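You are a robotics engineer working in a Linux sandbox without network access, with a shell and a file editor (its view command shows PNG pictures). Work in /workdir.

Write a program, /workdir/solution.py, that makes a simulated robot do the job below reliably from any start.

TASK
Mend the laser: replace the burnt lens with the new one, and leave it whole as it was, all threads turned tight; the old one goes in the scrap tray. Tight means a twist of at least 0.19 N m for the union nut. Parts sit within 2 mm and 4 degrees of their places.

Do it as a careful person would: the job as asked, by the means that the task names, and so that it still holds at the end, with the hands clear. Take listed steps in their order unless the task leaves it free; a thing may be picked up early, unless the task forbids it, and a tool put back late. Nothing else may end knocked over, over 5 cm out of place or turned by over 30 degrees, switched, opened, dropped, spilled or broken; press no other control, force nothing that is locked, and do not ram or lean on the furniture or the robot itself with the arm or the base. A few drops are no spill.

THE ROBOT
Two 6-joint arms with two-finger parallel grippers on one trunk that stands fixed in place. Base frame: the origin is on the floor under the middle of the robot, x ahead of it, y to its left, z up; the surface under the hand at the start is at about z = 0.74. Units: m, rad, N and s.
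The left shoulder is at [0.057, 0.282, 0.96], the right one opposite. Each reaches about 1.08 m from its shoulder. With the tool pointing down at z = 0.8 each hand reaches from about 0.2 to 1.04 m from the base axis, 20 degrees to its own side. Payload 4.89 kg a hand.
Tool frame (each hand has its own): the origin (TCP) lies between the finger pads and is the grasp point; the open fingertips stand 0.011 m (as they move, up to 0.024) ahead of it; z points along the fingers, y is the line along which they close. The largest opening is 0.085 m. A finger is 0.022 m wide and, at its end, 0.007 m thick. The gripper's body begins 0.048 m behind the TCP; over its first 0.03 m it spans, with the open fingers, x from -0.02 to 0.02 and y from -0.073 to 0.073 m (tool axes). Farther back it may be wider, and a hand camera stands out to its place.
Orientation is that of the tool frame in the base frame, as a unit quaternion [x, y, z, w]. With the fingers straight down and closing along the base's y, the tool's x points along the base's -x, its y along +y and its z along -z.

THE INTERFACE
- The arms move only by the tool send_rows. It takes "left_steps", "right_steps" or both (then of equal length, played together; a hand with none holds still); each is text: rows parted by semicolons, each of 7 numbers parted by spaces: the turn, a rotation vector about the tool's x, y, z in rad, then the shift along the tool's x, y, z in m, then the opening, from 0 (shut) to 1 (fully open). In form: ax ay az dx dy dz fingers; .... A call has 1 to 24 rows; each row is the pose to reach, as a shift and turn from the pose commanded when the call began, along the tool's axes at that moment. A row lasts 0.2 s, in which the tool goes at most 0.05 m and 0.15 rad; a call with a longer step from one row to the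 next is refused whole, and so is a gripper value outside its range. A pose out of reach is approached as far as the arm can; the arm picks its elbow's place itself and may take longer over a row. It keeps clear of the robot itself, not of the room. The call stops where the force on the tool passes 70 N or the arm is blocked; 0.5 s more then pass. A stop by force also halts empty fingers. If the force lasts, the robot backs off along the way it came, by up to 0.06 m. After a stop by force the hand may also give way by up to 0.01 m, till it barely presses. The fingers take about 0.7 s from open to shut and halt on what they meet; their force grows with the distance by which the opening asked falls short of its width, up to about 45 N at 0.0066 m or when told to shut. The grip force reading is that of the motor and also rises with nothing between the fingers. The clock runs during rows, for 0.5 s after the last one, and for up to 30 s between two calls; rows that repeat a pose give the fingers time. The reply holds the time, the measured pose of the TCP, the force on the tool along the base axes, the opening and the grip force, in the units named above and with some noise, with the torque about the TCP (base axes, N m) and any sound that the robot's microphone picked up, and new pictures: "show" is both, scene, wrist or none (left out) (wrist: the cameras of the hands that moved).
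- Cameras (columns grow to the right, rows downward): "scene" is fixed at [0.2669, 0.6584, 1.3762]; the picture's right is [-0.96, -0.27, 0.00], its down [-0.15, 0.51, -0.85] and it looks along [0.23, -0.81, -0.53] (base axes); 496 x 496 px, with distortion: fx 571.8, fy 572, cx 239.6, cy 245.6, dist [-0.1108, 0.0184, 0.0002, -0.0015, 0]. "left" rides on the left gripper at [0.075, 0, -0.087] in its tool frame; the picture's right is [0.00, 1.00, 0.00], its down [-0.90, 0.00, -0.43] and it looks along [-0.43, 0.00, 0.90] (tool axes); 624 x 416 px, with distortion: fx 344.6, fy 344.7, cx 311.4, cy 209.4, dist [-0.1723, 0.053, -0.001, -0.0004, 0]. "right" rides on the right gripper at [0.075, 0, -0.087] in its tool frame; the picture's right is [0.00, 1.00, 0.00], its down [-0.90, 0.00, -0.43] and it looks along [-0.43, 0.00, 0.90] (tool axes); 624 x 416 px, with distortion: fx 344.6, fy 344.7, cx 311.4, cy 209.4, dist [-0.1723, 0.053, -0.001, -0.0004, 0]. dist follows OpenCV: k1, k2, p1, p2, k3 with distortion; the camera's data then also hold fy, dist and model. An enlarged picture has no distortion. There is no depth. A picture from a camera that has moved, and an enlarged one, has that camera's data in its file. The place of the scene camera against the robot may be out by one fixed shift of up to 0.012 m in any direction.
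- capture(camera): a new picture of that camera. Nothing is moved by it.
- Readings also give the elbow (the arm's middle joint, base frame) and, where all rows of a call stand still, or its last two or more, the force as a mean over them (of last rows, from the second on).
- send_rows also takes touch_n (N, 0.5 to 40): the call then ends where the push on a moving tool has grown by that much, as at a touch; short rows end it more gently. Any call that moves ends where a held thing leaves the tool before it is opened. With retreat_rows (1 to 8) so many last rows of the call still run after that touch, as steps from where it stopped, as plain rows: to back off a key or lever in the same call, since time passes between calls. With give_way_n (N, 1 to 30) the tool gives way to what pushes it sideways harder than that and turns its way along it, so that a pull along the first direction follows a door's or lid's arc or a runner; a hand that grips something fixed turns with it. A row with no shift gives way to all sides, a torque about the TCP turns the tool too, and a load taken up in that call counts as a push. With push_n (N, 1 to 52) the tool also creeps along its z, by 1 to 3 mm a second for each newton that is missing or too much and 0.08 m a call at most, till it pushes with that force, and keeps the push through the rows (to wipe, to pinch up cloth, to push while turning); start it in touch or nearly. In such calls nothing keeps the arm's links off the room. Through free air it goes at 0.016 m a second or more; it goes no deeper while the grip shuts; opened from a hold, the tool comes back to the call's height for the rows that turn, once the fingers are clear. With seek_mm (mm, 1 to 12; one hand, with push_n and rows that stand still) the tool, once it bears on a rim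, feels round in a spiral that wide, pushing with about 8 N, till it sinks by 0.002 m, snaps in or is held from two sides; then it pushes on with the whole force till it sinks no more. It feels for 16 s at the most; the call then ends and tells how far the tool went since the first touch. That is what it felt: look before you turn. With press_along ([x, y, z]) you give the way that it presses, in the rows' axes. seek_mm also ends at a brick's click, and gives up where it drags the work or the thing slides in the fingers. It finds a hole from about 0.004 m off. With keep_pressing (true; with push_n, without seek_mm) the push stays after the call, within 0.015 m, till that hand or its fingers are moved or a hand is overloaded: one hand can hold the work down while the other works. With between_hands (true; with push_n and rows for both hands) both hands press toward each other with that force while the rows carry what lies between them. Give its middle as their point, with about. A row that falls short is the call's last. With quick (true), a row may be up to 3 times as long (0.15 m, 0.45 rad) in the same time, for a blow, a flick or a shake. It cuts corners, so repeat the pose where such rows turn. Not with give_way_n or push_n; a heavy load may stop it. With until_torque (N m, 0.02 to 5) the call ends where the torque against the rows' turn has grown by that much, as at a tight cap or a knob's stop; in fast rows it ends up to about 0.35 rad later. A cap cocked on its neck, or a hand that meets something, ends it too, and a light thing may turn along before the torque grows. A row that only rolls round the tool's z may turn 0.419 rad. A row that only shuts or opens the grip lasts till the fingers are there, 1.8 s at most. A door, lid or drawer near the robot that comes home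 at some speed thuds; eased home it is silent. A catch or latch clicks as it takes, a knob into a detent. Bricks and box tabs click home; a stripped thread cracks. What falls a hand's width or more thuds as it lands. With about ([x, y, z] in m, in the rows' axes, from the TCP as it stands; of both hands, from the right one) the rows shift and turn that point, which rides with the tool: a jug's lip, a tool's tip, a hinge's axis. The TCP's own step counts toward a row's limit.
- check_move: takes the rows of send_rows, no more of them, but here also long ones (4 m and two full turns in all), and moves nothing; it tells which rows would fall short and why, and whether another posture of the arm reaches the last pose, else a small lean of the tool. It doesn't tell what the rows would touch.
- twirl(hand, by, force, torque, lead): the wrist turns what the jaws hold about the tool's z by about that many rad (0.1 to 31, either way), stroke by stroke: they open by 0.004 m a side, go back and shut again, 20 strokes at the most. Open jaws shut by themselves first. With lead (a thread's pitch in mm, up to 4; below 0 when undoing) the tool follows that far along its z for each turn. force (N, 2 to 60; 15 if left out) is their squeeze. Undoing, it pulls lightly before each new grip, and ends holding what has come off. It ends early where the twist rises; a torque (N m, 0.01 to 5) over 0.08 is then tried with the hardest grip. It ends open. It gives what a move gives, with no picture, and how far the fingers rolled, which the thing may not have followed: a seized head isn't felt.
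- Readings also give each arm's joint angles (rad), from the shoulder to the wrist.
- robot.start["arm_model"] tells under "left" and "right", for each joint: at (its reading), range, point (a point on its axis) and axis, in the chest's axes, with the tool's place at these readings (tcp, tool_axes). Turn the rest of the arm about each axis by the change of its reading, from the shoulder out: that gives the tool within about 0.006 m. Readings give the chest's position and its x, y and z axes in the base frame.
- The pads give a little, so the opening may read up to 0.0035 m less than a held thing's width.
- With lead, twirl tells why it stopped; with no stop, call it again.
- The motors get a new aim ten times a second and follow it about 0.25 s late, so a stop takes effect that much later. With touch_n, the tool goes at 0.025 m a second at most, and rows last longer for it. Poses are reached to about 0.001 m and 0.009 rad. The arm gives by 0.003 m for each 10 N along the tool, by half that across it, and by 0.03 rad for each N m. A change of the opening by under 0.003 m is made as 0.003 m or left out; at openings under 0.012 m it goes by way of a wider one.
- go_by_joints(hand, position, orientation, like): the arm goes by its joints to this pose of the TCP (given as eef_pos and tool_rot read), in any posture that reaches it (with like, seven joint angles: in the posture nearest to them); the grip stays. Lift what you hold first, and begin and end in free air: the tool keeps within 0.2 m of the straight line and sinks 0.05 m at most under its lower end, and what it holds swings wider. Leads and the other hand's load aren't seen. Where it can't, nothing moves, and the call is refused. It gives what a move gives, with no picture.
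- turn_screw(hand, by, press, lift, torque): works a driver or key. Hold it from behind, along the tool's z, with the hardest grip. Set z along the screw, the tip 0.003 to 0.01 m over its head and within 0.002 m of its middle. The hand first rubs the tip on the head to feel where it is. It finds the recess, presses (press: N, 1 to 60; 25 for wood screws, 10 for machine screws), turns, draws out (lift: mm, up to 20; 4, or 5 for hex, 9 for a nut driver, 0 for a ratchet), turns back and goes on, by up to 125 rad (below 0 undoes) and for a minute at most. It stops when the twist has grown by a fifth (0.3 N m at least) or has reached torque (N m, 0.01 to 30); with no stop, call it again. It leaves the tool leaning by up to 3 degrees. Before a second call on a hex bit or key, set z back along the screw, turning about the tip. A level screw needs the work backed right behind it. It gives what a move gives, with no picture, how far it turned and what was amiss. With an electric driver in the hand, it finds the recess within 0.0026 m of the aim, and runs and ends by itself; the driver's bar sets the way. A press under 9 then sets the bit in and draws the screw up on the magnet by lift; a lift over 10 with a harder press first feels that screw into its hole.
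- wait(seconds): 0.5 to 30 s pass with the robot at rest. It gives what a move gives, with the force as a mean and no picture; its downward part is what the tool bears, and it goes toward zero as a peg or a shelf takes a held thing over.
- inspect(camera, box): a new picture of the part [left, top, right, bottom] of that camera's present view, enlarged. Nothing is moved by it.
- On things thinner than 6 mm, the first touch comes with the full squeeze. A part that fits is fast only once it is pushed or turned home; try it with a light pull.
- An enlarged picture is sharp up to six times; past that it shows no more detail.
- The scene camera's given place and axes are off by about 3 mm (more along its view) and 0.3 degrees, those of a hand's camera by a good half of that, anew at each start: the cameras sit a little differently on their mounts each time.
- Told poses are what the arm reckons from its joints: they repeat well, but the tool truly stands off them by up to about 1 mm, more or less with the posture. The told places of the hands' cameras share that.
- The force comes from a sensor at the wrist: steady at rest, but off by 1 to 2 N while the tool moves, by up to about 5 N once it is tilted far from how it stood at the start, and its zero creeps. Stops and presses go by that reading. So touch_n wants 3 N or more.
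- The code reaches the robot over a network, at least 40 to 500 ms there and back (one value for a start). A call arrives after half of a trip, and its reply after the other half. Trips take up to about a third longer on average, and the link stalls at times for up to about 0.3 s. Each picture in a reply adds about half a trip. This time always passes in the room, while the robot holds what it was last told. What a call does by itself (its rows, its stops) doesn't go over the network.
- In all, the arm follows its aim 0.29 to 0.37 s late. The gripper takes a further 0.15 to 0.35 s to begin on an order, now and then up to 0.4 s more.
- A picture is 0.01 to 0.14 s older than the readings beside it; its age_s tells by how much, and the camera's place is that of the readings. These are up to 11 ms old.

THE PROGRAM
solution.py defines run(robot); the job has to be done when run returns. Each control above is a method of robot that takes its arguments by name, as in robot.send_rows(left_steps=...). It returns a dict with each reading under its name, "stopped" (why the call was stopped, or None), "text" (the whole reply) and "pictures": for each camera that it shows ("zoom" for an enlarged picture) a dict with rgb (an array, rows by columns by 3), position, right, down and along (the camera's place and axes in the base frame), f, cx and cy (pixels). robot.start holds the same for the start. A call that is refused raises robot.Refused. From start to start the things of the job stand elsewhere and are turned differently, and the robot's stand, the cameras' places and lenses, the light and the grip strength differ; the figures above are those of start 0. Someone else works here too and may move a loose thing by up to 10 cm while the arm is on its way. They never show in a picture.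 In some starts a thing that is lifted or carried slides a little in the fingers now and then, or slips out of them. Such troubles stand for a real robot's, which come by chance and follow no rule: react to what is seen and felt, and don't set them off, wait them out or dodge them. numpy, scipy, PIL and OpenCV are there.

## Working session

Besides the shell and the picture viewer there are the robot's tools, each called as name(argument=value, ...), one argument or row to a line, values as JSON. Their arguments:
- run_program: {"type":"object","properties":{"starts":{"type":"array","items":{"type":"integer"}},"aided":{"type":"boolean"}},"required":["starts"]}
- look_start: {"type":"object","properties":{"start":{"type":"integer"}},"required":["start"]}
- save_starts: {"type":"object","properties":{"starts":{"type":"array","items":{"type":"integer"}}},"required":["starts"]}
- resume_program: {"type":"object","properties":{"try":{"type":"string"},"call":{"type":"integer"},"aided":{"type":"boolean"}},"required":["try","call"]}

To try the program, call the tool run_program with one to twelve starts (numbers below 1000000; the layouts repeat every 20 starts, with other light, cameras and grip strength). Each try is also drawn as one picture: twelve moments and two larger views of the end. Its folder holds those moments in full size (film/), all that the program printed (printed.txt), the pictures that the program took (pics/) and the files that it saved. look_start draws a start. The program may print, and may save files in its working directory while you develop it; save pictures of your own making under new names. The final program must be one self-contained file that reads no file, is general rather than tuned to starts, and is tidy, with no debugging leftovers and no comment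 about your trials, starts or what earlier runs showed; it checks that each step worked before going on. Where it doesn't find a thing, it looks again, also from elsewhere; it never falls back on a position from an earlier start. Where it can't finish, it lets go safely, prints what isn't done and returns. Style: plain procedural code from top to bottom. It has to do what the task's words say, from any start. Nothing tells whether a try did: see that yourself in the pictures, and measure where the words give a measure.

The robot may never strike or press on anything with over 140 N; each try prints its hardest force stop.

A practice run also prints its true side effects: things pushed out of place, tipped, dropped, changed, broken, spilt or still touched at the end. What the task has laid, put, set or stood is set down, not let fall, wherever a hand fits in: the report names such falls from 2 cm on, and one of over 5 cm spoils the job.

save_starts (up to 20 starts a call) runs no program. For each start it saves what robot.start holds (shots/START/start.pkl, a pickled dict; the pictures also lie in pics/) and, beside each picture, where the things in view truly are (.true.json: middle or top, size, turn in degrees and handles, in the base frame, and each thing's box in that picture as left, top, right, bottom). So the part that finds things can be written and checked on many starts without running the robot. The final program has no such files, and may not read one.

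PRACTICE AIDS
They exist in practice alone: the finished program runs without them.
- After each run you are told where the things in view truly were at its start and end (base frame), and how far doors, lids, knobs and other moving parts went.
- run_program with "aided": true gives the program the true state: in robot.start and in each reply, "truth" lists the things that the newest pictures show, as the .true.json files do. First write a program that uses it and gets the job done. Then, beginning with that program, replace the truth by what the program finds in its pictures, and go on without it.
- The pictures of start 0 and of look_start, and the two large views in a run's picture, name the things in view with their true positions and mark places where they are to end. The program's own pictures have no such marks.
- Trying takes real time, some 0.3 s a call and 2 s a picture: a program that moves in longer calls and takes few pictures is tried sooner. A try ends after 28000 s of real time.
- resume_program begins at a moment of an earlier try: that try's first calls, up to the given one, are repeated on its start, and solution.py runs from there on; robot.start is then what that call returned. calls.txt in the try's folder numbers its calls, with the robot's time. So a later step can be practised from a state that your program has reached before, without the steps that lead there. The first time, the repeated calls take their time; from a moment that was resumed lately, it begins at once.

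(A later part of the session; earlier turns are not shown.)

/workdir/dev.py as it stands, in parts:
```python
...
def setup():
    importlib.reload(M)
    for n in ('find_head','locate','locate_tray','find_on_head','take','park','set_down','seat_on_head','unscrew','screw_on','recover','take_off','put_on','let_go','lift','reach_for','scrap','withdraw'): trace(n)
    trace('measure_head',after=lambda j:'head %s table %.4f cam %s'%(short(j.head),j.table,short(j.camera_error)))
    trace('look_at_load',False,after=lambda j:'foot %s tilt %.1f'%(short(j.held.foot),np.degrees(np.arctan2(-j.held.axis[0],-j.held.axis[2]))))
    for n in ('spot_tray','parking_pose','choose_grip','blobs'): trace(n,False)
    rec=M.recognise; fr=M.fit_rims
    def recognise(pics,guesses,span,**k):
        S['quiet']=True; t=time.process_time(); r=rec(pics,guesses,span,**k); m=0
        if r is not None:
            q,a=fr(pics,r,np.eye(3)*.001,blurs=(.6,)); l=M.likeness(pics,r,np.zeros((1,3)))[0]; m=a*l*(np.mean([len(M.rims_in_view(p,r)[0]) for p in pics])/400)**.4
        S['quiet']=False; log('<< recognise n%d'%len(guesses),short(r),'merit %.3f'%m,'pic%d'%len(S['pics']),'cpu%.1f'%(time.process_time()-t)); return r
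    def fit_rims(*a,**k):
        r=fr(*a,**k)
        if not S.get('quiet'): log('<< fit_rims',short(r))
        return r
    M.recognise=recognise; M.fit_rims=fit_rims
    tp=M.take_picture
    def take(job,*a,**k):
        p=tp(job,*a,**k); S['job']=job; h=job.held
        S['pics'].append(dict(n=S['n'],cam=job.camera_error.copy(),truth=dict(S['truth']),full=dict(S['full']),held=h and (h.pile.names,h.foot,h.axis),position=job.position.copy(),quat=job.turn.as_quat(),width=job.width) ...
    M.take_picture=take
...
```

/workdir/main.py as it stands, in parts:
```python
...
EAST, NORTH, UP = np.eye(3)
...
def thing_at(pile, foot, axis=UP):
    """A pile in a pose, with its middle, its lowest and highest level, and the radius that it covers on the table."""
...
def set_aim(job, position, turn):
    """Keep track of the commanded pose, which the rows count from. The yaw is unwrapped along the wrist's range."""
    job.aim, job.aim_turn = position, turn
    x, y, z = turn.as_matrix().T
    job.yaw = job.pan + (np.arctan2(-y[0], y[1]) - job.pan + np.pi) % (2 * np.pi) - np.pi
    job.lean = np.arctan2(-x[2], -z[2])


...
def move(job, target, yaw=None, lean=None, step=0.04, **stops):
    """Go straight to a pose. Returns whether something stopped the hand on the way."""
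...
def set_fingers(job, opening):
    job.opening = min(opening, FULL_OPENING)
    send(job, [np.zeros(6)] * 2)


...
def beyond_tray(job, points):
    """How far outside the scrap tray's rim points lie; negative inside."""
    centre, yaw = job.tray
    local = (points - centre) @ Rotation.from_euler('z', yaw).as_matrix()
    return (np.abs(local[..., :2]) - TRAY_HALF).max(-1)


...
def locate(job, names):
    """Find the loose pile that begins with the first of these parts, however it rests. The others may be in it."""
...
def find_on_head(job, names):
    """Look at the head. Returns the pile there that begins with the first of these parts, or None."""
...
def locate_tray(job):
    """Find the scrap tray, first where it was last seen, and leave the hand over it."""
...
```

```bash
cd /workdir && sed -n 800,1170p main.py
```

```text
            gaps -= 0.02 * (abs(frames[:, :, 1] @ failed[:, 1]) > 0.9) * (frames[:, :, 2] @ failed[:, 2] > 0.95)
        swings = np.array([abs(righting_lean(thing.axis @ frame, lean) - lean)
                           for frame, (_, _, lean) in zip(frames, poses)])
        to_be_righted = width == kinds[0][0] and thing.pile.names != ('burnt lens',)
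        (_, yaw, lean), gap = roomiest(job, poses, gaps, 0.03 * swings * to_be_righted)
        choices.append((min(gap, 0.003), -width, yaw, lean))
    _, width, yaw, lean = max(choices)
    return yaw, lean, -width


def close_on(job, thing, width):
    """Shut the fingers on a pile and check that it is between them, and nothing else with it."""
    set_fingers(job, 0.0)
    if not -0.004 < job.width - width < 0.0018:
        raise Slipped
    back = job.turn.inv()
    middle, axis = back.apply(thing.middle - job.position) * [1, 0, 1], back.apply(thing.axis)
    job.held = thing_at(thing.pile, middle - axis * thing.pile.height / 2, axis)


def reach_for(job, thing, yaw, lean, width):
    """Bring the open fingers round a pile, feeling for anything in the way. Returns it as it was seen from close by."""
    set_fingers(job, width + 0.018)
    position = grip_position(thing, yaw, lean)
    back = tool_turn(yaw, lean).apply(-UP) * (thing.high + 0.032 - position[2]) / np.cos(lean)
    travel(job, position + back, yaw, lean)
    if thing.pile.names[0] in job.loose:
        thing, agreement = fit_rims([take_picture(job)], thing, [0.004 * EAST, 0.004 * NORTH])
        if agreement < 0.08:
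            raise Slipped
        position = grip_position(thing, yaw, lean)
    move(job, position + 0.9 * back, yaw, lean)
    if move(job, position, step=0.005, touch_n=5):
        raise Slipped
    return thing


def look_at_load(job):
    """Measure where the held pile sits in the fingers. A change of tilt is believed only when it is plain."""
    x, y, z = job.turn.as_matrix().T
    pics = [take_picture(job)]
    load = load_at(job, job.position, job.turn)
    for span in (0.004, 0.01):
        shifts = [span * x, 0.002 * y, span * z]
        thing, agreement = fit_rims(pics, load, shifts)
        tilted, tilted_agreement = fit_rims(pics, load, shifts, [20 * span * y])
        if tilted_agreement > agreement and tilted.axis @ load.axis < np.cos(0.0006 / load.pile.height):
            thing, agreement = tilted, tilted_agreement
        if agreement > 0.1:
            back = job.turn.inv()
            job.held = thing_at(load.pile, back.apply(thing.foot - job.position) * [1, 0, 1], back.apply(thing.axis))
            return True
    return False


def lift(job, rise):
    """Raise the pile that was just gripped. If an upright one does not come along as it should, lower it again."""
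    start, gripped = job.aim, job.held
    upright, most_slide = load_at(job, job.position, job.turn).upright, 0.002 + gripped.pile.grip / 4
    move(job, start + rise * UP, step=0.008)
    if upright and not (look_at_load(job) and np.linalg.norm(job.held.foot - gripped.foot) < most_slide):
        move(job, start, step=0.002, touch_n=4)
        raise Slipped


def take(job, thing):
    """Pick a pile up from the table or from the head."""
    yaw, lean, width = choose_grip(job, thing)
    job.failed_grips.append(tool_turn(yaw, lean).as_matrix())
    close_on(job, reach_for(job, thing, yaw, lean, width), width)
    job.failed_grips = []
    lift(job, 0.016 if thing.pile.names[0] in job.loose else job.table + thing.pile.clear + 0.012 - thing.low)
    job.loose.pop(thing.pile.names[0], None)


def position_for(job, place, yaw, lean):
    """The TCP's position at which the held pile is over a place, with the lowest of pile and fingers level with it."""
    load = load_at(job, np.zeros(3), tool_turn(yaw, lean))
    return place - [*load.middle[:2], min(load.low, -0.022 * np.cos(lean) - 0.011 * abs(np.sin(lean)))]


def let_go(job):
    """Open the fingers gently, a little at first, and draw them straight up."""
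    width, rise = job.width, load_at(job, job.position, job.turn).high + 0.03 - job.position[2]
    job.held = None
    for gap in (0.004, 0.014):
        set_fingers(job, width + gap)
    move(job, job.aim + rise * UP, step=0.015)


def set_down(job, place, yaw, lean):
    """Set the held pile down on the table or in the tray. Returns False, still holding it, if something is beneath."""
    travel(job, position_for(job, place + 0.03 * UP, yaw, lean), yaw, lean)
    if load_at(job, job.position, job.turn).upright:
        look_at_load(job)
    for level, step in ((0.006, 0.004), (-0.014, 0.001), (-0.034, 0.001)):
        if move(job, position_for(job, place + level * UP, yaw, lean), step=step, touch_n=4):
            break
    if job.position[2] > position_for(job, place, yaw, lean)[2] + 0.009:
        return False
    job.loose[job.held.pile.names[0]] = load_at(job, job.position, job.turn)
    let_go(job)
    return True


def park(job):
    """Set the held pile down on free table, as nearly upright as the hand can turn it."""
    for lean in [righting_lean(job.held.axis, job.lean)] * 3 + [0.0]:
        pose = parking_pose(job, lean)
        if pose and set_down(job, *pose, lean):
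            return
        if pose:
            job.wood[apart(job.cells, pose[0]) < 0.04] = False
    raise Stuck('there is no free place on the table to park a part')


def resting_level(job, pile):
    """The height of a pile's foot when it is put on the head; the nut then rests on top of its thread."""
    return job.table + pile.seat + (THREAD_LENGTH if pile.names[0] == 'nut' else 0)


def seat_on_head(job):
    """Lower the held pile onto the head till it bears on its seat. Returns whether it got there."""
    def pose(nudge, level):
        yaw, lean = np.clip(job.yaw, STROKE_YAWS[0], 3.0), righting_lean(job.held.axis, job.lean)
        return position_for(job, np.array([*job.head[:2], level]) + nudge, yaw, lean), yaw, lean

    seat, above = resting_level(job, job.held.pile), job.table + job.held.pile.clear + 0.012
    travel(job, *pose(0, above))
    for nudge in [0, 0, *circle(0.002, 0, 6)]:
        look_at_load(job)
        move(job, *pose(nudge, above))
        touched = (move(job, *pose(nudge, seat + 0.006), step=0.004, touch_n=4)
                   or move(job, *pose(nudge, seat - 0.005), step=0.001, touch_n=4))
        level = load_at(job, job.position, job.turn).foot[2]
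        if not touched or level < seat + 0.002:
            return touched
        above = level + 0.005
        move(job, job.aim + 0.005 * UP)
    return False


def recover(job):
    """After a slip or a missed grip, open the fingers, rise clear and map the table anew."""
    job.held, job.slipped = None, True
    set_fingers(job, max(job.opening, job.width + 0.004))
    set_fingers(job, max(job.opening, 0.07))
    travel(job, *search_views(job)[0])
    job.tray = spot_tray(job, take_picture(job)) or job.tray


# ---------------------------------------------------------------- the thread

def comes_free(job, nut):
    """Pull lightly on the nut if it is near the top of its thread. If the thread still holds it, go back."""
    if nut.foot[2] < resting_level(job, nut.pile) - 0.001:
        return False
    before = job.position[2]
    send(job, [[0, 0, 0, 0, 0, -0.002], [0, 0, 0, 0, 0, -0.004], [0, 0, 0, 0, 0, -0.004]])
    if job.position[2] > before + 0.0025:
        return True
    send(job, [[0, 0, 0, 0, 0, 0.004]])
    return False


def nut_at(job, level):
    """The nut on its thread, with its foot as near to a level as the thread allows."""
    nut = on_seat(job, 'nut')
    return thing_at(nut.pile, nut.foot + np.clip(level - nut.foot[2], 0, THREAD_LENGTH) * UP)


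def unscrew(job, level):
    """Undo the nut, whose foot is at this level, by half turns till it comes free, and lift it off."""
    nut = nut_at(job, level)
    width = 2 * nut.pile.radius
    close_on(job, reach_for(job, nut, STROKE_YAWS[0], 0.0, width), width)
    for stroke in range(15):
        if comes_free(job, nut):
            lift(job, job.table + nut.pile.clear + 0.012 - load_at(job, job.position, job.turn).low)
            return
        if stroke:
            job.held = None
            set_fingers(job, width + 0.014)
            roll(job, -np.pi)
            close_on(job, nut, width)
        roll(job, np.pi, PITCH / 2)
        nut = nut_at(job, nut.foot[2] + PITCH / 2)
    raise Stuck('the nut does not come off its thread')


def tighten(job, zero):
    """Build up the last twist in small steps and read it at rest, as the wrist relaxes after a stop."""
    for _ in range(6):
        if job.twist - zero > TIGHT or roll(job, -0.09, step=0.004, until_torque=TIGHT + 0.05 + zero - job.twist):
            break
    for _ in range(20):
        if job.twist - zero > TIGHT:
            return True
        roll(job, -0.005)
    return False


def screw_on(job):
    """Run the nut that rests on its thread down by half turns and tighten it. Returns the twist reached."""
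    nut = nut_at(job, np.inf)
    width = 2 * nut.pile.radius
    reach_for(job, nut, STROKE_YAWS[1], 0.0, width)
    for _ in range(14):
        zero = job.twist
        try:
            close_on(job, nut, width)
            send(job, [[0, 0, 0, 0, 0, 0.001]])
            if roll(job, -np.pi, -PITCH / 2, step=0.14, until_torque=0.12) and tighten(job, zero):
                twist = job.twist - zero
                let_go(job)
                return twist
            nut = nut_at(job, nut.foot[2] - PITCH / 2)
        except Slipped:
            pass
        job.held = None
        set_fingers(job, width + 0.014)
        roll(job, STROKE_YAWS[1] - job.yaw)
        move(job, grip_position(nut, job.yaw, 0.0), STROKE_YAWS[1], 0.0)
    raise Stuck('the nut does not get tight')


# ---------------------------------------------------------------- the steps

def take_off(job, names):
    """Take these parts off the head and park them."""
    thing = on_seat(job, *names)
    for _ in range(TRIES):
        try:
            if names == ('nut',) and thing.upright:
                unscrew(job, thing.foot[2])
            else:
                take(job, thing)
            park(job)
        except Slipped:
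            recover(job)
        thing = find_on_head(job, names)
        if thing is None:
            return
    raise Stuck(f'the {names[0]} could not be taken off')


def set_in_tray(job):
    """Set the held pile down in the middle of the scrap tray, and look again if something is beneath it."""
    for _ in range(3):
        locate_tray(job)
        place = job.tray[0] + TRAY_FLOOR * UP
        poses = [(position_for(job, place, yaw, lean), yaw, lean) for yaw in job.yaw + YAWS for lean in LEANS]
        (_, yaw, lean), _ = roomiest(job, poses, room(job, height_map(job), poses, job.width + 0.014))
        if set_down(job, place, yaw, lean):
            return
    raise Stuck('the burnt lens could not be set down in the scrap tray')


def scrap(job, names):
    """Take the burnt lens from the head, or from wherever it has got to, and see that it ends in the scrap tray."""
    thing = None
    for _ in range(TRIES):
        try:
            take(job, thing or find_on_head(job, names) or locate(job, names))
            set_in_tray(job)
        except Slipped:
            recover(job)
            thing = None
            continue
        locate_tray(job)
        thing = locate(job, names)
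        if beyond_tray(job, thing.middle) < -0.005 and thing.low < job.table + 0.012:
            return
    raise Stuck('the burnt lens could not be brought to the scrap tray')


def put_on(job, names):
    """Fetch these parts from the table and seat them on the head, lowest first."""
    askew = None
    for _ in range(TRIES + 3 * len(names)):
        thing, askew = askew or locate(job, names), None
        try:
            take(job, thing)
            if not (thing.upright and seat_on_head(job)):
                park(job)
                continue
            let_go(job)
        except Slipped:
            recover(job)
        thing = find_on_head(job, names)
        if thing is None:
            if names == ('nut',):
                restore_stack(job)
            continue
        job.loose.pop(names[0], None)
        if apart(thing.foot, job.head) > 0.0018 or thing.foot[2] > resting_level(job, thing.pile) + 0.002:
            askew = thing
        else:
            names = names[len(thing.pile.names):]
            if not names:
                return
    raise Stuck(f'the {names[0]} could not be seated')


def restore_stack(job):
    """Put back those rings and cones that a falling nut has knocked off the head."""
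    thing = find_on_head(job, STACK)
    if thing is None or thing.pile.names != STACK:
        put_on(job, STACK[len(thing.pile.names):] if thing else STACK)


def fasten(job, names):
    """Screw the nut down and see that it is tight on its seat."""
    twist = screw_on(job)
    nut = find_on_head(job, names)
    if nut is None or nut.foot[2] > job.table + nut.pile.seat + 0.002:
        raise Stuck('the nut is tight but not down on its seat')
    print(f'The nut is on its seat and tight at {twist:.2f} N m.')


def survey(job, names):
    """Find and measure the head, and make sure that the new lens and the scrap tray are there."""
    park_left_arm(job.robot)
    job.head = find_head(job)
    measure_head(job)
    locate(job, names)
    locate_tray(job)


def withdraw(job):
    """Set down whatever is still held, and take the open hand up and away from the head."""
    try:
        if job.held:
            park(job)
    except Slipped:
        job.held = None
    except Exception:
        job.held = None
        for _ in range(10):
            if move(job, job.aim - 0.03 * UP, step=0.002, touch_n=4):
                break
    set_fingers(job, max(job.opening, job.width + 0.014))
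    move(job, [*job.aim[:2], max(job.aim[2], job.table + 0.3)], step=0.025)


def run(robot):
    job = SimpleNamespace(robot=robot, shoulder=np.array(robot.start['chest position']) + [0.06, -0.42, 0],
                          opening=FULL_OPENING, held=None, slipped=False, failed_grips=[],
                          camera_error=np.zeros(3), wood_saturation=0.28,
                          table=0.74, head=None, tray=None, loose={}, cells=None, wood=None, ever_bare=None)
    note_readings(job, robot.start)
    set_aim(job, job.position, job.turn)
    steps = [('find the head, the new lens and the scrap tray', survey, ('new lens',)),
             ('unscrew the nut', take_off, ('nut',)),
             ('take the rings and cones off', take_off, STACK),
             ('put the burnt lens in the scrap tray', scrap, ('burnt lens',)),
             ('fit the new lens', put_on, ('new lens',)),
             ('put the rings and cones back', put_on, STACK),
             ('put the nut back', put_on, ('nut',)),
             ('tighten the nut', fasten, ('nut',))]
    try:
        while steps:
            _, step, names = steps[0]
            step(job, names)
            steps.pop(0)
        print('The laser is mended.')
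    except Exception as trouble:
        print(f'Stopped: {str(trouble) or "a part slipped"}. Not done: {"; ".join(name for name, _, _ in steps)}.')
    withdraw(job)
```

```bash
cd /workdir && for s in 16002 16003 16007 16011; do echo == $s; grep -E "DROP|DONE|NATURAL|!!" runs/035_start$s/log.txt | cut -c1-160; done
```

```text
== 16002
!! locate_tray Slipped 
NATURAL
DROP lens[-177, -13, -4] tilt 180 tray[500, -183] -115
DONE lens[0, -1, 0] tilt 180 tray[500, -183] -115 calls 38
DROP lens[-35, -13, 0] tilt 0 tray[501, -180] -115
    !! reach_for Slipped 
  !! take Slipped 
  !! take Slipped 
  !! take Slipped 
  !! take Slipped 
  !! take Slipped 
!! scrap Stuck the burnt lens could not be brought to the scrap tray
== 16003
DROP lens[-25, -14, 0] tilt 0 tray[637, -54] -73
    !! reach_for Slipped 
  !! take Slipped 
    !! reach_for Slipped 
  !! take Slipped 
    !! reach_for Slipped 
  !! take Slipped 
    !! reach_for Slipped 
  !! take Slipped 
    !! reach_for Slipped 
  !! take Slipped 
!! scrap Stuck the burnt lens could not be brought to the scrap tray
== 16007
DROP lens[-12, -4, 0] tilt 0 tray[906, -86] -89
DONE lens[-1, -2, 0] tilt 0 tray[906, -86] -89 calls 43
DROP lens[41, -12, 7] tilt 147 tray[906, -90] -88
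    !! reach_for Slipped 
  !! take Slipped 
    !! reach_for Slipped 
  !! take Slipped 
  !! locate_tray Slipped 
  !! locate Stuck the burnt lens was not found
!! scrap Stuck the burnt lens was not found
== 16011
DROP lens[-21, -17, 0] tilt 0 tray[651, -92] -80
    !! reach_for Slipped 
  !! take Slipped 
    !! reach_for Slipped 
  !! take Slipped 
    !! reach_for Slipped 
  !! take Slipped 
    !! reach_for Slipped 
  !! take Slipped 
    !! reach_for Slipped 
  !! take Slipped 
!! scrap Stuck the burnt lens could not be brought to the scrap tray
```

```bash
cd /workdir && awk '/DROP/{f=1} f' runs/035_start16011/log.txt | cut -c1-200 | head -70; ls runs/035_start16011
```

```text
DROP lens[-21, -17, 0] tilt 0 tray[651, -92] -80
>> scrap  (burnt lens)
  >> locate  (burnt lens)
    #69 t113.2 send  n1 p [ 530.9   66.  1070. ] F [0.6, -0.8, 0.1] Tz 0.0 w 0.0698 g 0.1 
    #70 capture taken
    << blobs ((burnt lens, [629.7 -71.6 740.1]))  cpu0.1
    #71 t115.2 send  n2 p [ 530.9   66.  1070. ] F [0.4, -0.8, 0.0] Tz 0.0 w 0.0846 g 0.1 
    #72 t117.2 send  n6 p [630.5 -71.3 930.7] F [-0.5, 0.0, 0.1] Tz 0.0 w 0.0846 g 0.1 
    #73 t118.6 send  n2 p [630.1 -71.6 860. ] F [0.1, -0.2, 0.4] Tz 0.01 w 0.0846 g 0.1 
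    #74 t119.6 send  n1 p [630.1 -71.6 860.2] F [0.5, -0.1, 0.6] Tz 0.01 w 0.0846 g 0.1 
    #75 capture taken
    #76 t123.1 send  n12 p [630.  -71.5 860.1] F [0.6, 0.0, 0.6] Tz 0.01 w 0.0846 g 0.0 
    #77 capture taken
    << recognise n18 <burnt foot [632.  -74.  743.6] tilt 0 hd 0> merit 0.189 pic21 cpu4.2
  << locate <burnt foot [632.  -74.  743.6] tilt 0 hd 0>  cpu4.7
  >> take  <burnt foot [632.  -74.  743.6] tilt 0 hd 0>
    << choose_grip (0.900, 0.000, 0.044)  cpu0.1
    >> reach_for  <burnt foot [632.  -74.  743.6] tilt 0 hd 0> 0.900 0.000 0.044
      #78 t129.3 send  n2 p [630.  -71.5 860.1] F [0.5, -0.2, 0.3] Tz 0.01 w 0.062 g 0.1 
      #79 t130.5 send  n2 p [629.8 -71.6 930. ] F [0.2, -0.5, -0.1] Tz -0.01 w 0.062 g 0.1 
      #80 t132.3 send  n5 p [632.1 -73.9 930.5] F [0.0, 0.1, 0.2] Tz 0.0 w 0.062 g 0.0 
      #81 t133.9 send  n4 p [632.6 -73.4 792.2] F [0.4, -0.1, 0.9] Tz 0.01 w 0.062 g 0.0 
      #82 capture taken
      << fit_rims (<burnt foot [631.8 -73.4 743.6] tilt 0 hd 0>, 0.222)
      #83 t135.4 send  n1 p [632.6 -73.5 789.7] F [0.1, -0.2, 0.7] Tz 0.01 w 0.062 g 0.1 
      #84 t136.8 send {'touch_n': 5} n5 p [632.6 -73.  783.2] F [0.7, 0.1, 1.4] Tz -0.02 w 0.062 g 0.2 stopped in row 4 (right hand): the force on the tool changed by as much as was asked; the command
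    !! reach_for Slipped 
  !! take Slipped 
  >> recover 
    #85 t138.2 send  n2 p [631.6 -73.6 783.3] F [0.5, 0.2, 0.4] Tz -0.02 w 0.0659 g 0.2 
    #86 t139.6 send  n2 p [631.7 -73.6 783.4] F [0.3, -0.2, 0.1] Tz -0.01 w 0.0698 g 0.1 
    #87 t141.2 send  n4 p [631.5 -73.4 930.3] F [0.2, -0.2, -0.2] Tz -0.01 w 0.0698 g 0.2 
    #88 t143.4 send  n7 p [ 529.2   63.9 1070. ] F [0.3, 0.0, 0.2] Tz 0.0 w 0.0698 g 0.0 
    #89 capture taken
    << spot_tray ([644.1 -88.2 740.1], 1.720)  cpu0.1
  >> locate  (burnt lens)
    #90 t145.7 send  n2 p [ 529.2   63.9 1070.1] F [0.3, 0.0, -0.1] Tz -0.01 w 0.0846 g 0.0 
    #91 t147.8 send  n6 p [632.1 -74.2 930.3] F [-0.2, 0.1, -0.1] Tz 0.01 w 0.0846 g 0.1 
    #92 t149.0 send  n2 p [631.2 -74.3 860.2] F [0.3, -0.3, 0.6] Tz 0.01 w 0.0846 g 0.0 
    #93 t150.0 send  n1 p [631.2 -74.3 860.5] F [0.5, 0.1, 0.8] Tz 0.0 w 0.0846 g 0.0 
    #94 capture taken
    #95 t153.5 send  n12 p [632.1 -74.  860.4] F [0.7, -0.4, 0.2] Tz 0.0 w 0.0846 g 0.0 
    #96 capture taken
    << recognise n18 <burnt foot [631.1 -74.2 744.1] tilt 0 hd 0> merit 0.201 pic25 cpu4.4
  << locate <burnt foot [631.1 -74.2 744.1] tilt 0 hd 0>  cpu4.7
  >> take  <burnt foot [631.1 -74.2 744.1] tilt 0 hd 0>
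    << choose_grip (-0.599, 0.000, 0.044)  cpu0.2
    >> reach_for  <burnt foot [631.1 -74.2 744.1] tilt 0 hd 0> -0.599 0.000 0.044
      #97 t160.0 send  n2 p [632.1 -74.  860.4] F [0.5, -0.1, 0.0] Tz 0.01 w 0.062 g 0.1 
      #98 t161.2 send  n2 p [631.9 -74.1 930.1] F [0.6, 0.3, 0.0] Tz -0.01 w 0.062 g 0.2 
      #99 t163.4 send  n7 p [631.  -74.4 929.6] F [0.4, -0.3, 0.3] Tz 0.0 w 0.062 g 0.0 
      #100 t165.0 send  n4 p [631.2 -74.4 792.2] F [0.5, -0.1, 0.5] Tz 0.01 w 0.062 g 0.1 
      #101 capture taken
      << fit_rims (<burnt foot [631.  -74.  744.1] tilt 0 hd 0>, 0.246)
      #102 t166.4 send  n1 p [631.  -74.6 789.6] F [0.3, -0.1, 1.4] Tz 0.0 w 0.062 g 0.0 
      #103 t167.8 send {'touch_n': 5} n5 p [630.9 -73.6 783.1] F [0.9, -0.2, 1.4] Tz 0.01 w 0.062 g 0.3 stopped in row 4 (right hand): the force on the tool changed by as much as was asked; the comman
    !! reach_for Slipped 
  !! take Slipped 
  >> recover 
    #104 t169.2 send  n2 p [630.8 -73.6 783.2] F [0.2, -0.2, 0.3] Tz 0.0 w 0.0659 g 0.1 
    #105 t170.7 send  n2 p [630.9 -73.6 783.2] F [0.5, 0.0, 0.3] Tz 0.0 w 0.0698 g 0.0 
    #106 t172.2 send  n4 p [631.1 -74.2 930.5] F [0.5, -0.3, 0.1] Tz -0.01 w 0.0698 g 0.1 
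    #107 t174.3 send  n6 p [ 530.    64.  1070.9] F [0.6, 0.1, 0.3] Tz 0.0 w 0.0698 g 0.0 
    #108 capture taken
    << spot_tray ([644.7 -87.6 740.1], 1.720)  cpu0.1
  >> locate  (burnt lens)
    #109 t176.5 send  n2 p [ 530.2   63.8 1070.9] F [0.6, -0.4, 0.1] Tz 0.0 w 0.085 g 0.0 
    #110 t178.6 send  n6 p [631.7 -74.7 929.4] F [0.1, 0.0, 0.3] Tz 0.0 w 0.085 g 0.0 
    #111 t179.8 send  n2 p [630.6 -74.1 860.2] F [0.6, 0.2, 0.4] Tz 0.0 w 0.085 g 0.0 
    #112 t180.8 send  n1 p [630.9 -74.4 859.8] F [0.5, 0.0, 0.6] Tz 0.0 w 0.085 g 0.0 
calls.txt
dump.pkl
film
film.png
log.txt
pics
printed.txt
solution.py
```

```bash
cd /workdir && awk '/DROP/{f=1} f' runs/035_start16002/log.txt | awk '/DROP lens\[-35/{f=1} f' | grep -v "capture" | cut -c1-180 | head -60; grep -rl "not set down" runs/*/ 2>/dev/null | head
```

```text
DROP lens[-35, -13, 0] tilt 0 tray[501, -180] -115
>> scrap  (burnt lens)
  >> locate  (burnt lens)
    #129 t231.2 send  n1 p [ 429.6  -35.3 1070.2] F [-0.5, -0.2, -0.5] Tz -0.02 w 0.0705 g 0.0 
    << blobs ((burnt lens, [ 497.7 -141.7  740. ]))  cpu0.1
    #131 t233.4 send  n2 p [ 429.7  -35.4 1070.2] F [-0.2, -0.2, -0.5] Tz -0.01 w 0.0852 g 0.0 
    #132 t235.4 send  n5 p [ 498.  -141.9  929.9] F [0.1, 0.1, 0.3] Tz -0.01 w 0.0852 g 0.1 
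    #133 t236.7 send  n2 p [ 497.9 -141.9  860.1] F [0.3, 0.0, -0.2] Tz -0.01 w 0.0852 g 0.0 
    #134 t237.8 send  n1 p [ 497.9 -141.9  860.2] F [0.2, -0.1, -0.1] Tz -0.01 w 0.0852 g 0.1 
    #136 t241.5 send  n12 p [ 498.1 -141.8  860.3] F [0.7, 0.1, 0.1] Tz -0.01 w 0.0852 g 0.0 
    << recognise n18 <burnt foot [ 503.3 -143.6  743.1] tilt 0 hd 0> merit 0.188 pic33 cpu3.2
  << locate <burnt foot [ 503.3 -143.6  743.1] tilt 0 hd 0>  cpu3.6
  >> take  <burnt foot [ 503.3 -143.6  743.1] tilt 0 hd 0>
    << choose_grip (2.101, 0.000, 0.044)  cpu0.2
    >> reach_for  <burnt foot [ 503.3 -143.6  743.1] tilt 0 hd 0> 2.101 0.000 0.044
      #138 t247.1 send  n2 p [ 498.1 -141.8  860.4] F [1.0, 0.2, -0.3] Tz -0.01 w 0.0624 g 0.1 
      #139 t248.3 send  n2 p [ 497.9 -141.6  929.7] F [0.6, 0.2, -1.0] Tz -0.02 w 0.0624 g 0.1 
      #140 t250.2 send  n5 p [ 503.5 -143.1  929.9] F [-0.4, 0.5, -0.9] Tz -0.01 w 0.0624 g 0.1 
      #141 t251.9 send  n4 p [ 502.8 -143.9  790.8] F [0.4, 0.0, 0.1] Tz -0.01 w 0.0624 g 0.0 
      << fit_rims (<burnt foot [ 503.1 -143.2  743.1] tilt 0 hd 0>, 0.231)
      #143 t253.6 send  n1 p [ 503.9 -143.1  789.2] F [0.5, 0.3, -0.2] Tz 0.0 w 0.0624 g 0.0 
      #144 t255.0 send {'touch_n': 5} n5 p [ 503.8 -143.2  782.9] F [-0.4, 0.9, -0.1] Tz -0.01 w 0.0624 g 0.2 stopped in row 3 (right hand): the force on the tool changed by as muc
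      TRUTH new(504, -144, 744, 0)
    !! reach_for Slipped 
  !! take Slipped 
  >> recover 
    #145 t256.5 send  n2 p [ 503.8 -143.3  782.9] F [-0.5, 0.7, -0.4] Tz -0.02 w 0.0663 g 0.1 
    #146 t257.8 send  n2 p [ 503.8 -143.3  782.9] F [-0.6, 0.2, -0.3] Tz -0.01 w 0.0705 g 0.0 
    #147 t259.5 send  n4 p [ 503.4 -143.4  930.2] F [0.0, 0.3, -1.5] Tz -0.02 w 0.0705 g 0.0 
    #148 t263.8 send  n17 p [ 430.6  -34.9 1070.4] F [-0.3, 0.1, -0.3] Tz -0.01 w 0.0705 g 0.0 
    << spot_tray ([ 497.7 -176.7  740. ], 1.150)  cpu0.1
  >> locate  (burnt lens)
    #150 t266.1 send  n2 p [ 430.7  -34.8 1070.3] F [-0.4, 0.0, -0.4] Tz -0.02 w 0.0852 g 0.0 
    #151 t268.1 send  n5 p [ 503.4 -143.7  930.3] F [-0.3, 0.5, 0.4] Tz -0.02 w 0.0852 g 0.0 
    #152 t269.4 send  n2 p [ 503.1 -143.6  859.5] F [0.2, 0.2, -0.1] Tz 0.0 w 0.0852 g 0.2 
    #153 t270.5 send  n1 p [ 503.2 -143.6  859.8] F [0.1, 0.3, -0.4] Tz 0.01 w 0.0852 g 0.0 
    #155 t274.3 send  n12 p [ 503.2 -143.5  859.7] F [0.3, -0.5, -0.4] Tz -0.02 w 0.0852 g 0.1 
    << recognise n18 <burnt foot [ 503.6 -143.3  742.4] tilt 0 hd 0> merit 0.189 pic37 cpu3.5
  << locate <burnt foot [ 503.6 -143.3  742.4] tilt 0 hd 0>  cpu3.7
  >> take  <burnt foot [ 503.6 -143.3  742.4] tilt 0 hd 0>
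    << choose_grip (-0.301, 0.000, 0.044)  cpu0.2
    >> reach_for  <burnt foot [ 503.6 -143.3  742.4] tilt 0 hd 0> -0.301 0.000 0.044
      #157 t280.3 send  n2 p [ 503.2 -143.5  859.7] F [0.0, -0.6, -0.2] Tz -0.02 w 0.0624 g 0.1 
      #158 t281.6 send  n2 p [ 503.3 -143.7  930.7] F [0.5, 0.5, -0.5] Tz -0.03 w 0.0624 g 0.1 
      #159 t285.3 send  n14 p [ 503.7 -143.7  930.1] F [0.5, 0.2, -0.3] Tz -0.02 w 0.0624 g 0.1 
      #160 t287.0 send  n4 p [ 503.6 -143.1  790.1] F [-0.1, -0.5, -0.9] Tz -0.01 w 0.0624 g 0.0 
      << fit_rims (<burnt foot [ 504.2 -144.   742.4] tilt 0 hd 0>, 0.246)
      #162 t288.6 send  n1 p [ 504.4 -144.   788.2] F [0.2, 0.5, -0.3] Tz 0.0 w 0.0624 g 0.1 
      #163 t290.5 send {'touch_n': 5} n5 p [ 504.1 -143.9  766.6] F [0.0, -0.1, -0.2] Tz -0.01 w 0.0624 g 0.0 
    << reach_for <burnt foot [ 504.2 -144.   742.4] tilt 0 hd 0>  cpu0.2
    #164 t296.6 send  n2 p [ 504.3 -143.9  767.4] F [-0.1, 0.0, -0.3] Tz 0.02 w 0.0468 g 25.0 
    TRUTH new(504, -145, 744, 0) tray(508, -183, 740, 0)
  !! take Slipped 
  >> recover 
    #165 t298.1 send  n2 p [ 504.3 -143.9  767.3] F [0.0, -0.3, -0.5] Tz -0.01 w 0.0507 g 0.0 
    TRUTH new(503, -145, 744, 0)
    #166 t299.8 send  n2 p [ 504.3 -143.9  767.4] F [-0.2, 0.0, -0.4] Tz 0.0 w 0.0699 g 0.0 
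    #167 t301.6 send  n5 p [ 503.5 -144.3  930.1] F [0.1, 0.1, -0.4] Tz 0.0 w 0.0699 g 0.0 
    #168 t303.5 send  n5 p [ 429.7  -34.4 1069.4] F [0.6, 0.2, -1.1] Tz -0.02 w 0.0699 g 0.1 
    << spot_tray ([ 504.1 -180.4  740. ], 1.300)  cpu0.1
```

```bash
cd /workdir && awk '/DROP lens\[41/{f=1} f' runs/035_start16007/log.txt | grep -E "<<|>>|!!|TRUTH|stopped|w 0.04" | cut -c1-190 | head -70
```

```text
>> scrap  (burnt lens)
  >> locate  (burnt lens)
    << blobs ()  cpu0.1
    << blobs ()  cpu0.1
    << blobs ((burnt lens, [ 896.8 -130.   740.5]))  cpu0.1
    << recognise n18 <burnt foot [ 894.  -129.5  763.6] tilt 162 hd -52> merit 0.134 pic39 cpu2.6
  << locate <burnt foot [ 894.  -129.5  763.6] tilt 162 hd -52>  cpu3.3
  >> take  <burnt foot [ 894.  -129.5  763.6] tilt 162 hd -52>
    << choose_grip (-0.907, 0.000, 0.044)  cpu0.0
    >> reach_for  <burnt foot [ 894.  -129.5  763.6] tilt 162 hd -52> -0.907 0.000 0.044
      << fit_rims (<burnt foot [ 895.3 -129.2  763.6] tilt 162 hd -52>, 0.172)
      #157 t225.4 send {'touch_n': 5} n6 p [ 896.3 -130.9  783.4] F [0.3, 0.4, 1.5] Tz 0.02 w 0.0623 g 0.3 stopped in row 5 (right hand): the force on the tool changed by as much as was aske
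    !! reach_for Slipped 
  !! take Slipped 
  >> recover 
    << spot_tray ([895.8 -87.  740.5], 4.741)  cpu0.1
  >> locate  (burnt lens)
    << recognise n18 <burnt foot [ 894.2 -126.8  765.4] tilt 148 hd -88> merit 0.147 pic43 cpu3.3
  << locate <burnt foot [ 894.2 -126.8  765.4] tilt 148 hd -88>  cpu3.5
  >> take  <burnt foot [ 894.2 -126.8  765.4] tilt 148 hd -88>
    << choose_grip (1.614, 0.000, 0.044)  cpu0.0
    >> reach_for  <burnt foot [ 894.2 -126.8  765.4] tilt 148 hd -88> 1.614 0.000 0.044
      << fit_rims (<burnt foot [ 893.8 -126.8  765.4] tilt 148 hd -88>, 0.210)
      #176 t252.5 send {'touch_n': 5} n7 p [ 893.5 -129.7  783.4] F [0.3, 0.0, 1.2] Tz 0.03 w 0.0623 g 0.4 stopped in row 7 (right hand): the force on the tool changed by as much as was aske
    !! reach_for Slipped 
  !! take Slipped 
  >> recover 
    << spot_tray ([907.8 -77.  740.5], 3.120)  cpu0.1
  >> locate  (burnt lens)
    << recognise n18 None merit 0.000 pic47 cpu3.0
    << blobs ()  cpu0.1
    << blobs ()  cpu0.1
    << blobs ((burnt lens, [ 896.8 -125.   740.5]))  cpu0.1
    << recognise n18 <burnt foot [ 894.4 -129.8  764. ] tilt 166 hd -58> merit 0.131 pic52 cpu3.4
  << locate <burnt foot [ 894.4 -129.8  764. ] tilt 166 hd -58>  cpu7.3
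  >> take  <burnt foot [ 894.4 -129.8  764. ] tilt 166 hd -58>
    << choose_grip (-1.009, -0.375, 0.044)  cpu0.0
    >> reach_for  <burnt foot [ 894.4 -129.8  764. ] tilt 166 hd -58> -1.009 -0.375 0.044
      << fit_rims (<burnt foot [ 894.5 -129.4  764. ] tilt 166 hd -58>, 0.113)
    << reach_for <burnt foot [ 894.5 -129.4  764. ] tilt 166 hd -58>  cpu0.3
    #211 t313.0 send  n2 p [ 897.2 -134.4  772.9] F [-0.5, 0.5, 2.9] Tz -0.01 w 0.0421 g 34.3 
    TRUTH new(894, -134, 737, 142) tray(929, -104, 740, 0)
    >> lift  0.016
      #212 t314.3 send  n3 p [ 897.1 -134.4  787.7] F [-0.2, 0.2, -1.0] Tz 0.02 w 0.0421 g 34.4 
      TRUTH new(894, -135, 752, 142) tray(927, -103, 752, 2)
  >> locate_tray 
    #213 t315.7 send  n3 p [ 897.  -134.8  860.9] F [0.1, 0.4, -0.6] Tz 0.03 w 0.0421 g 35.3 
    TRUTH new(894, -135, 825, 142) tray(927, -103, 825, 2)
    #214 t316.9 send  n3 p [880.9 -91.8 909.9] F [0.0, -0.1, -1.0] Tz 0.03 w 0.0421 g 35.1 
    TRUTH new(879, -93, 876, 141) tray(901, -52, 870, 7)
    TRUTH tray(901, -52, 871, 7)
    << spot_tray None  cpu0.1
    #216 t319.9 send  n10 p [ 747.2   42.2 1070.7] F [0.3, 0.1, -1.0] Tz 0.02 w 0.0421 g 34.6 
    TRUTH new(746, 41, 1036, 141) tray(767, 82, 1031, 7)
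    TRUTH new(745, 41, 1037, 141)
    << spot_tray ([873.8 279.  740.5], 1.510)  cpu0.1
    #218 t322.4 send  n8 p [733.8 152.1 911.5] F [0.1, 0.4, -0.9] Tz 0.02 w 0.0421 g 34.7 
    TRUTH new(732, 151, 877, 141) tray(754, 192, 872, 7)
    << spot_tray ([973.8 154.  740.5], -0.100)  cpu0.1
    #220 t324.8 send  n6 p [810.3  46.2 910.6] F [0.0, 0.2, 0.5] Tz 0.03 w 0.0 g 28.2 stopped in row 6 (right hand): the held thing left the tool; the commanded pose is now the measured one
    TRUTH new(935, 26, 734, 90) cone(780, 64, 859, 0) tray(916, 32, 740, 90)
  !! locate_tray Slipped 
  >> recover 
    TRUTH new(950, 22, 739, 90) tray(918, 32, 740, 90)
    TRUTH inner(780, 64, 849, 0)
    << spot_tray None  cpu0.0
  >> locate  (burnt lens)
    << blobs ()  cpu0.0
    << blobs ()  cpu0.0
    << blobs ()  cpu0.0
```

```bash
cd /workdir && cp main.py v/main_v6c.py && python - <<'E'
s=open('main.py').read()
s=s.replace('''def take(job, thing):
    """Pick a pile up from the table or from the head."""
''','''def clear_of_walls(job, thing):
    """Slide a flat pile that lies by a wall of the scrap tray to its middle, where the fingers fit round it."""
    for _ in range(3):
        if beyond_tray(job, thing.middle) > 0 or thing.pile.height > 0.03:
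            break
        locate_tray(job)
        way = (job.tray[0] - thing.middle) * [1, 1, 0]
        if np.linalg.norm(way) < 0.012:
            break
        top = np.array([*thing.middle[:2], thing.high + 0.024])
        set_fingers(job, 0.0)
        move(job, top + 0.008 * UP, step=0.015)
        if move(job, top - 0.016 * UP, step=0.001, touch_n=4):
            move(job, job.aim + way, step=0.002, push_n=4)
        set_aim(job, job.position, job.turn)
        move(job, job.aim + 0.04 * UP, step=0.01)
        job.loose[thing.pile.names[0]] = thing_at(thing.pile, thing.foot + way, thing.axis)
        thing = locate(job, thing.pile.names)
    return thing


def take(job, thing):
    """Pick a pile up from the table or from the head."""
''')
s=s.replace("take(job, thing or find_on_head(job, names) or locate(job, names))","take(job, clear_of_walls(job, thing or find_on_head(job, names) or locate(job, names)))")
s=s.replace("thing, askew = askew or locate(job, names), None","thing, askew = askew or clear_of_walls(job, locate(job, names)), None")
open('main.py','w').write(s)
d=open('dev.py').read()
d=d.replace("'scrap','withdraw')","'scrap','withdraw','clear_of_walls')")
open('dev.py','w').write(d)
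E
printf "import sys\nsys.path.insert(0,'/workdir')\nfrom intray import run\n" > solution.py
```

```text
(no output)
```

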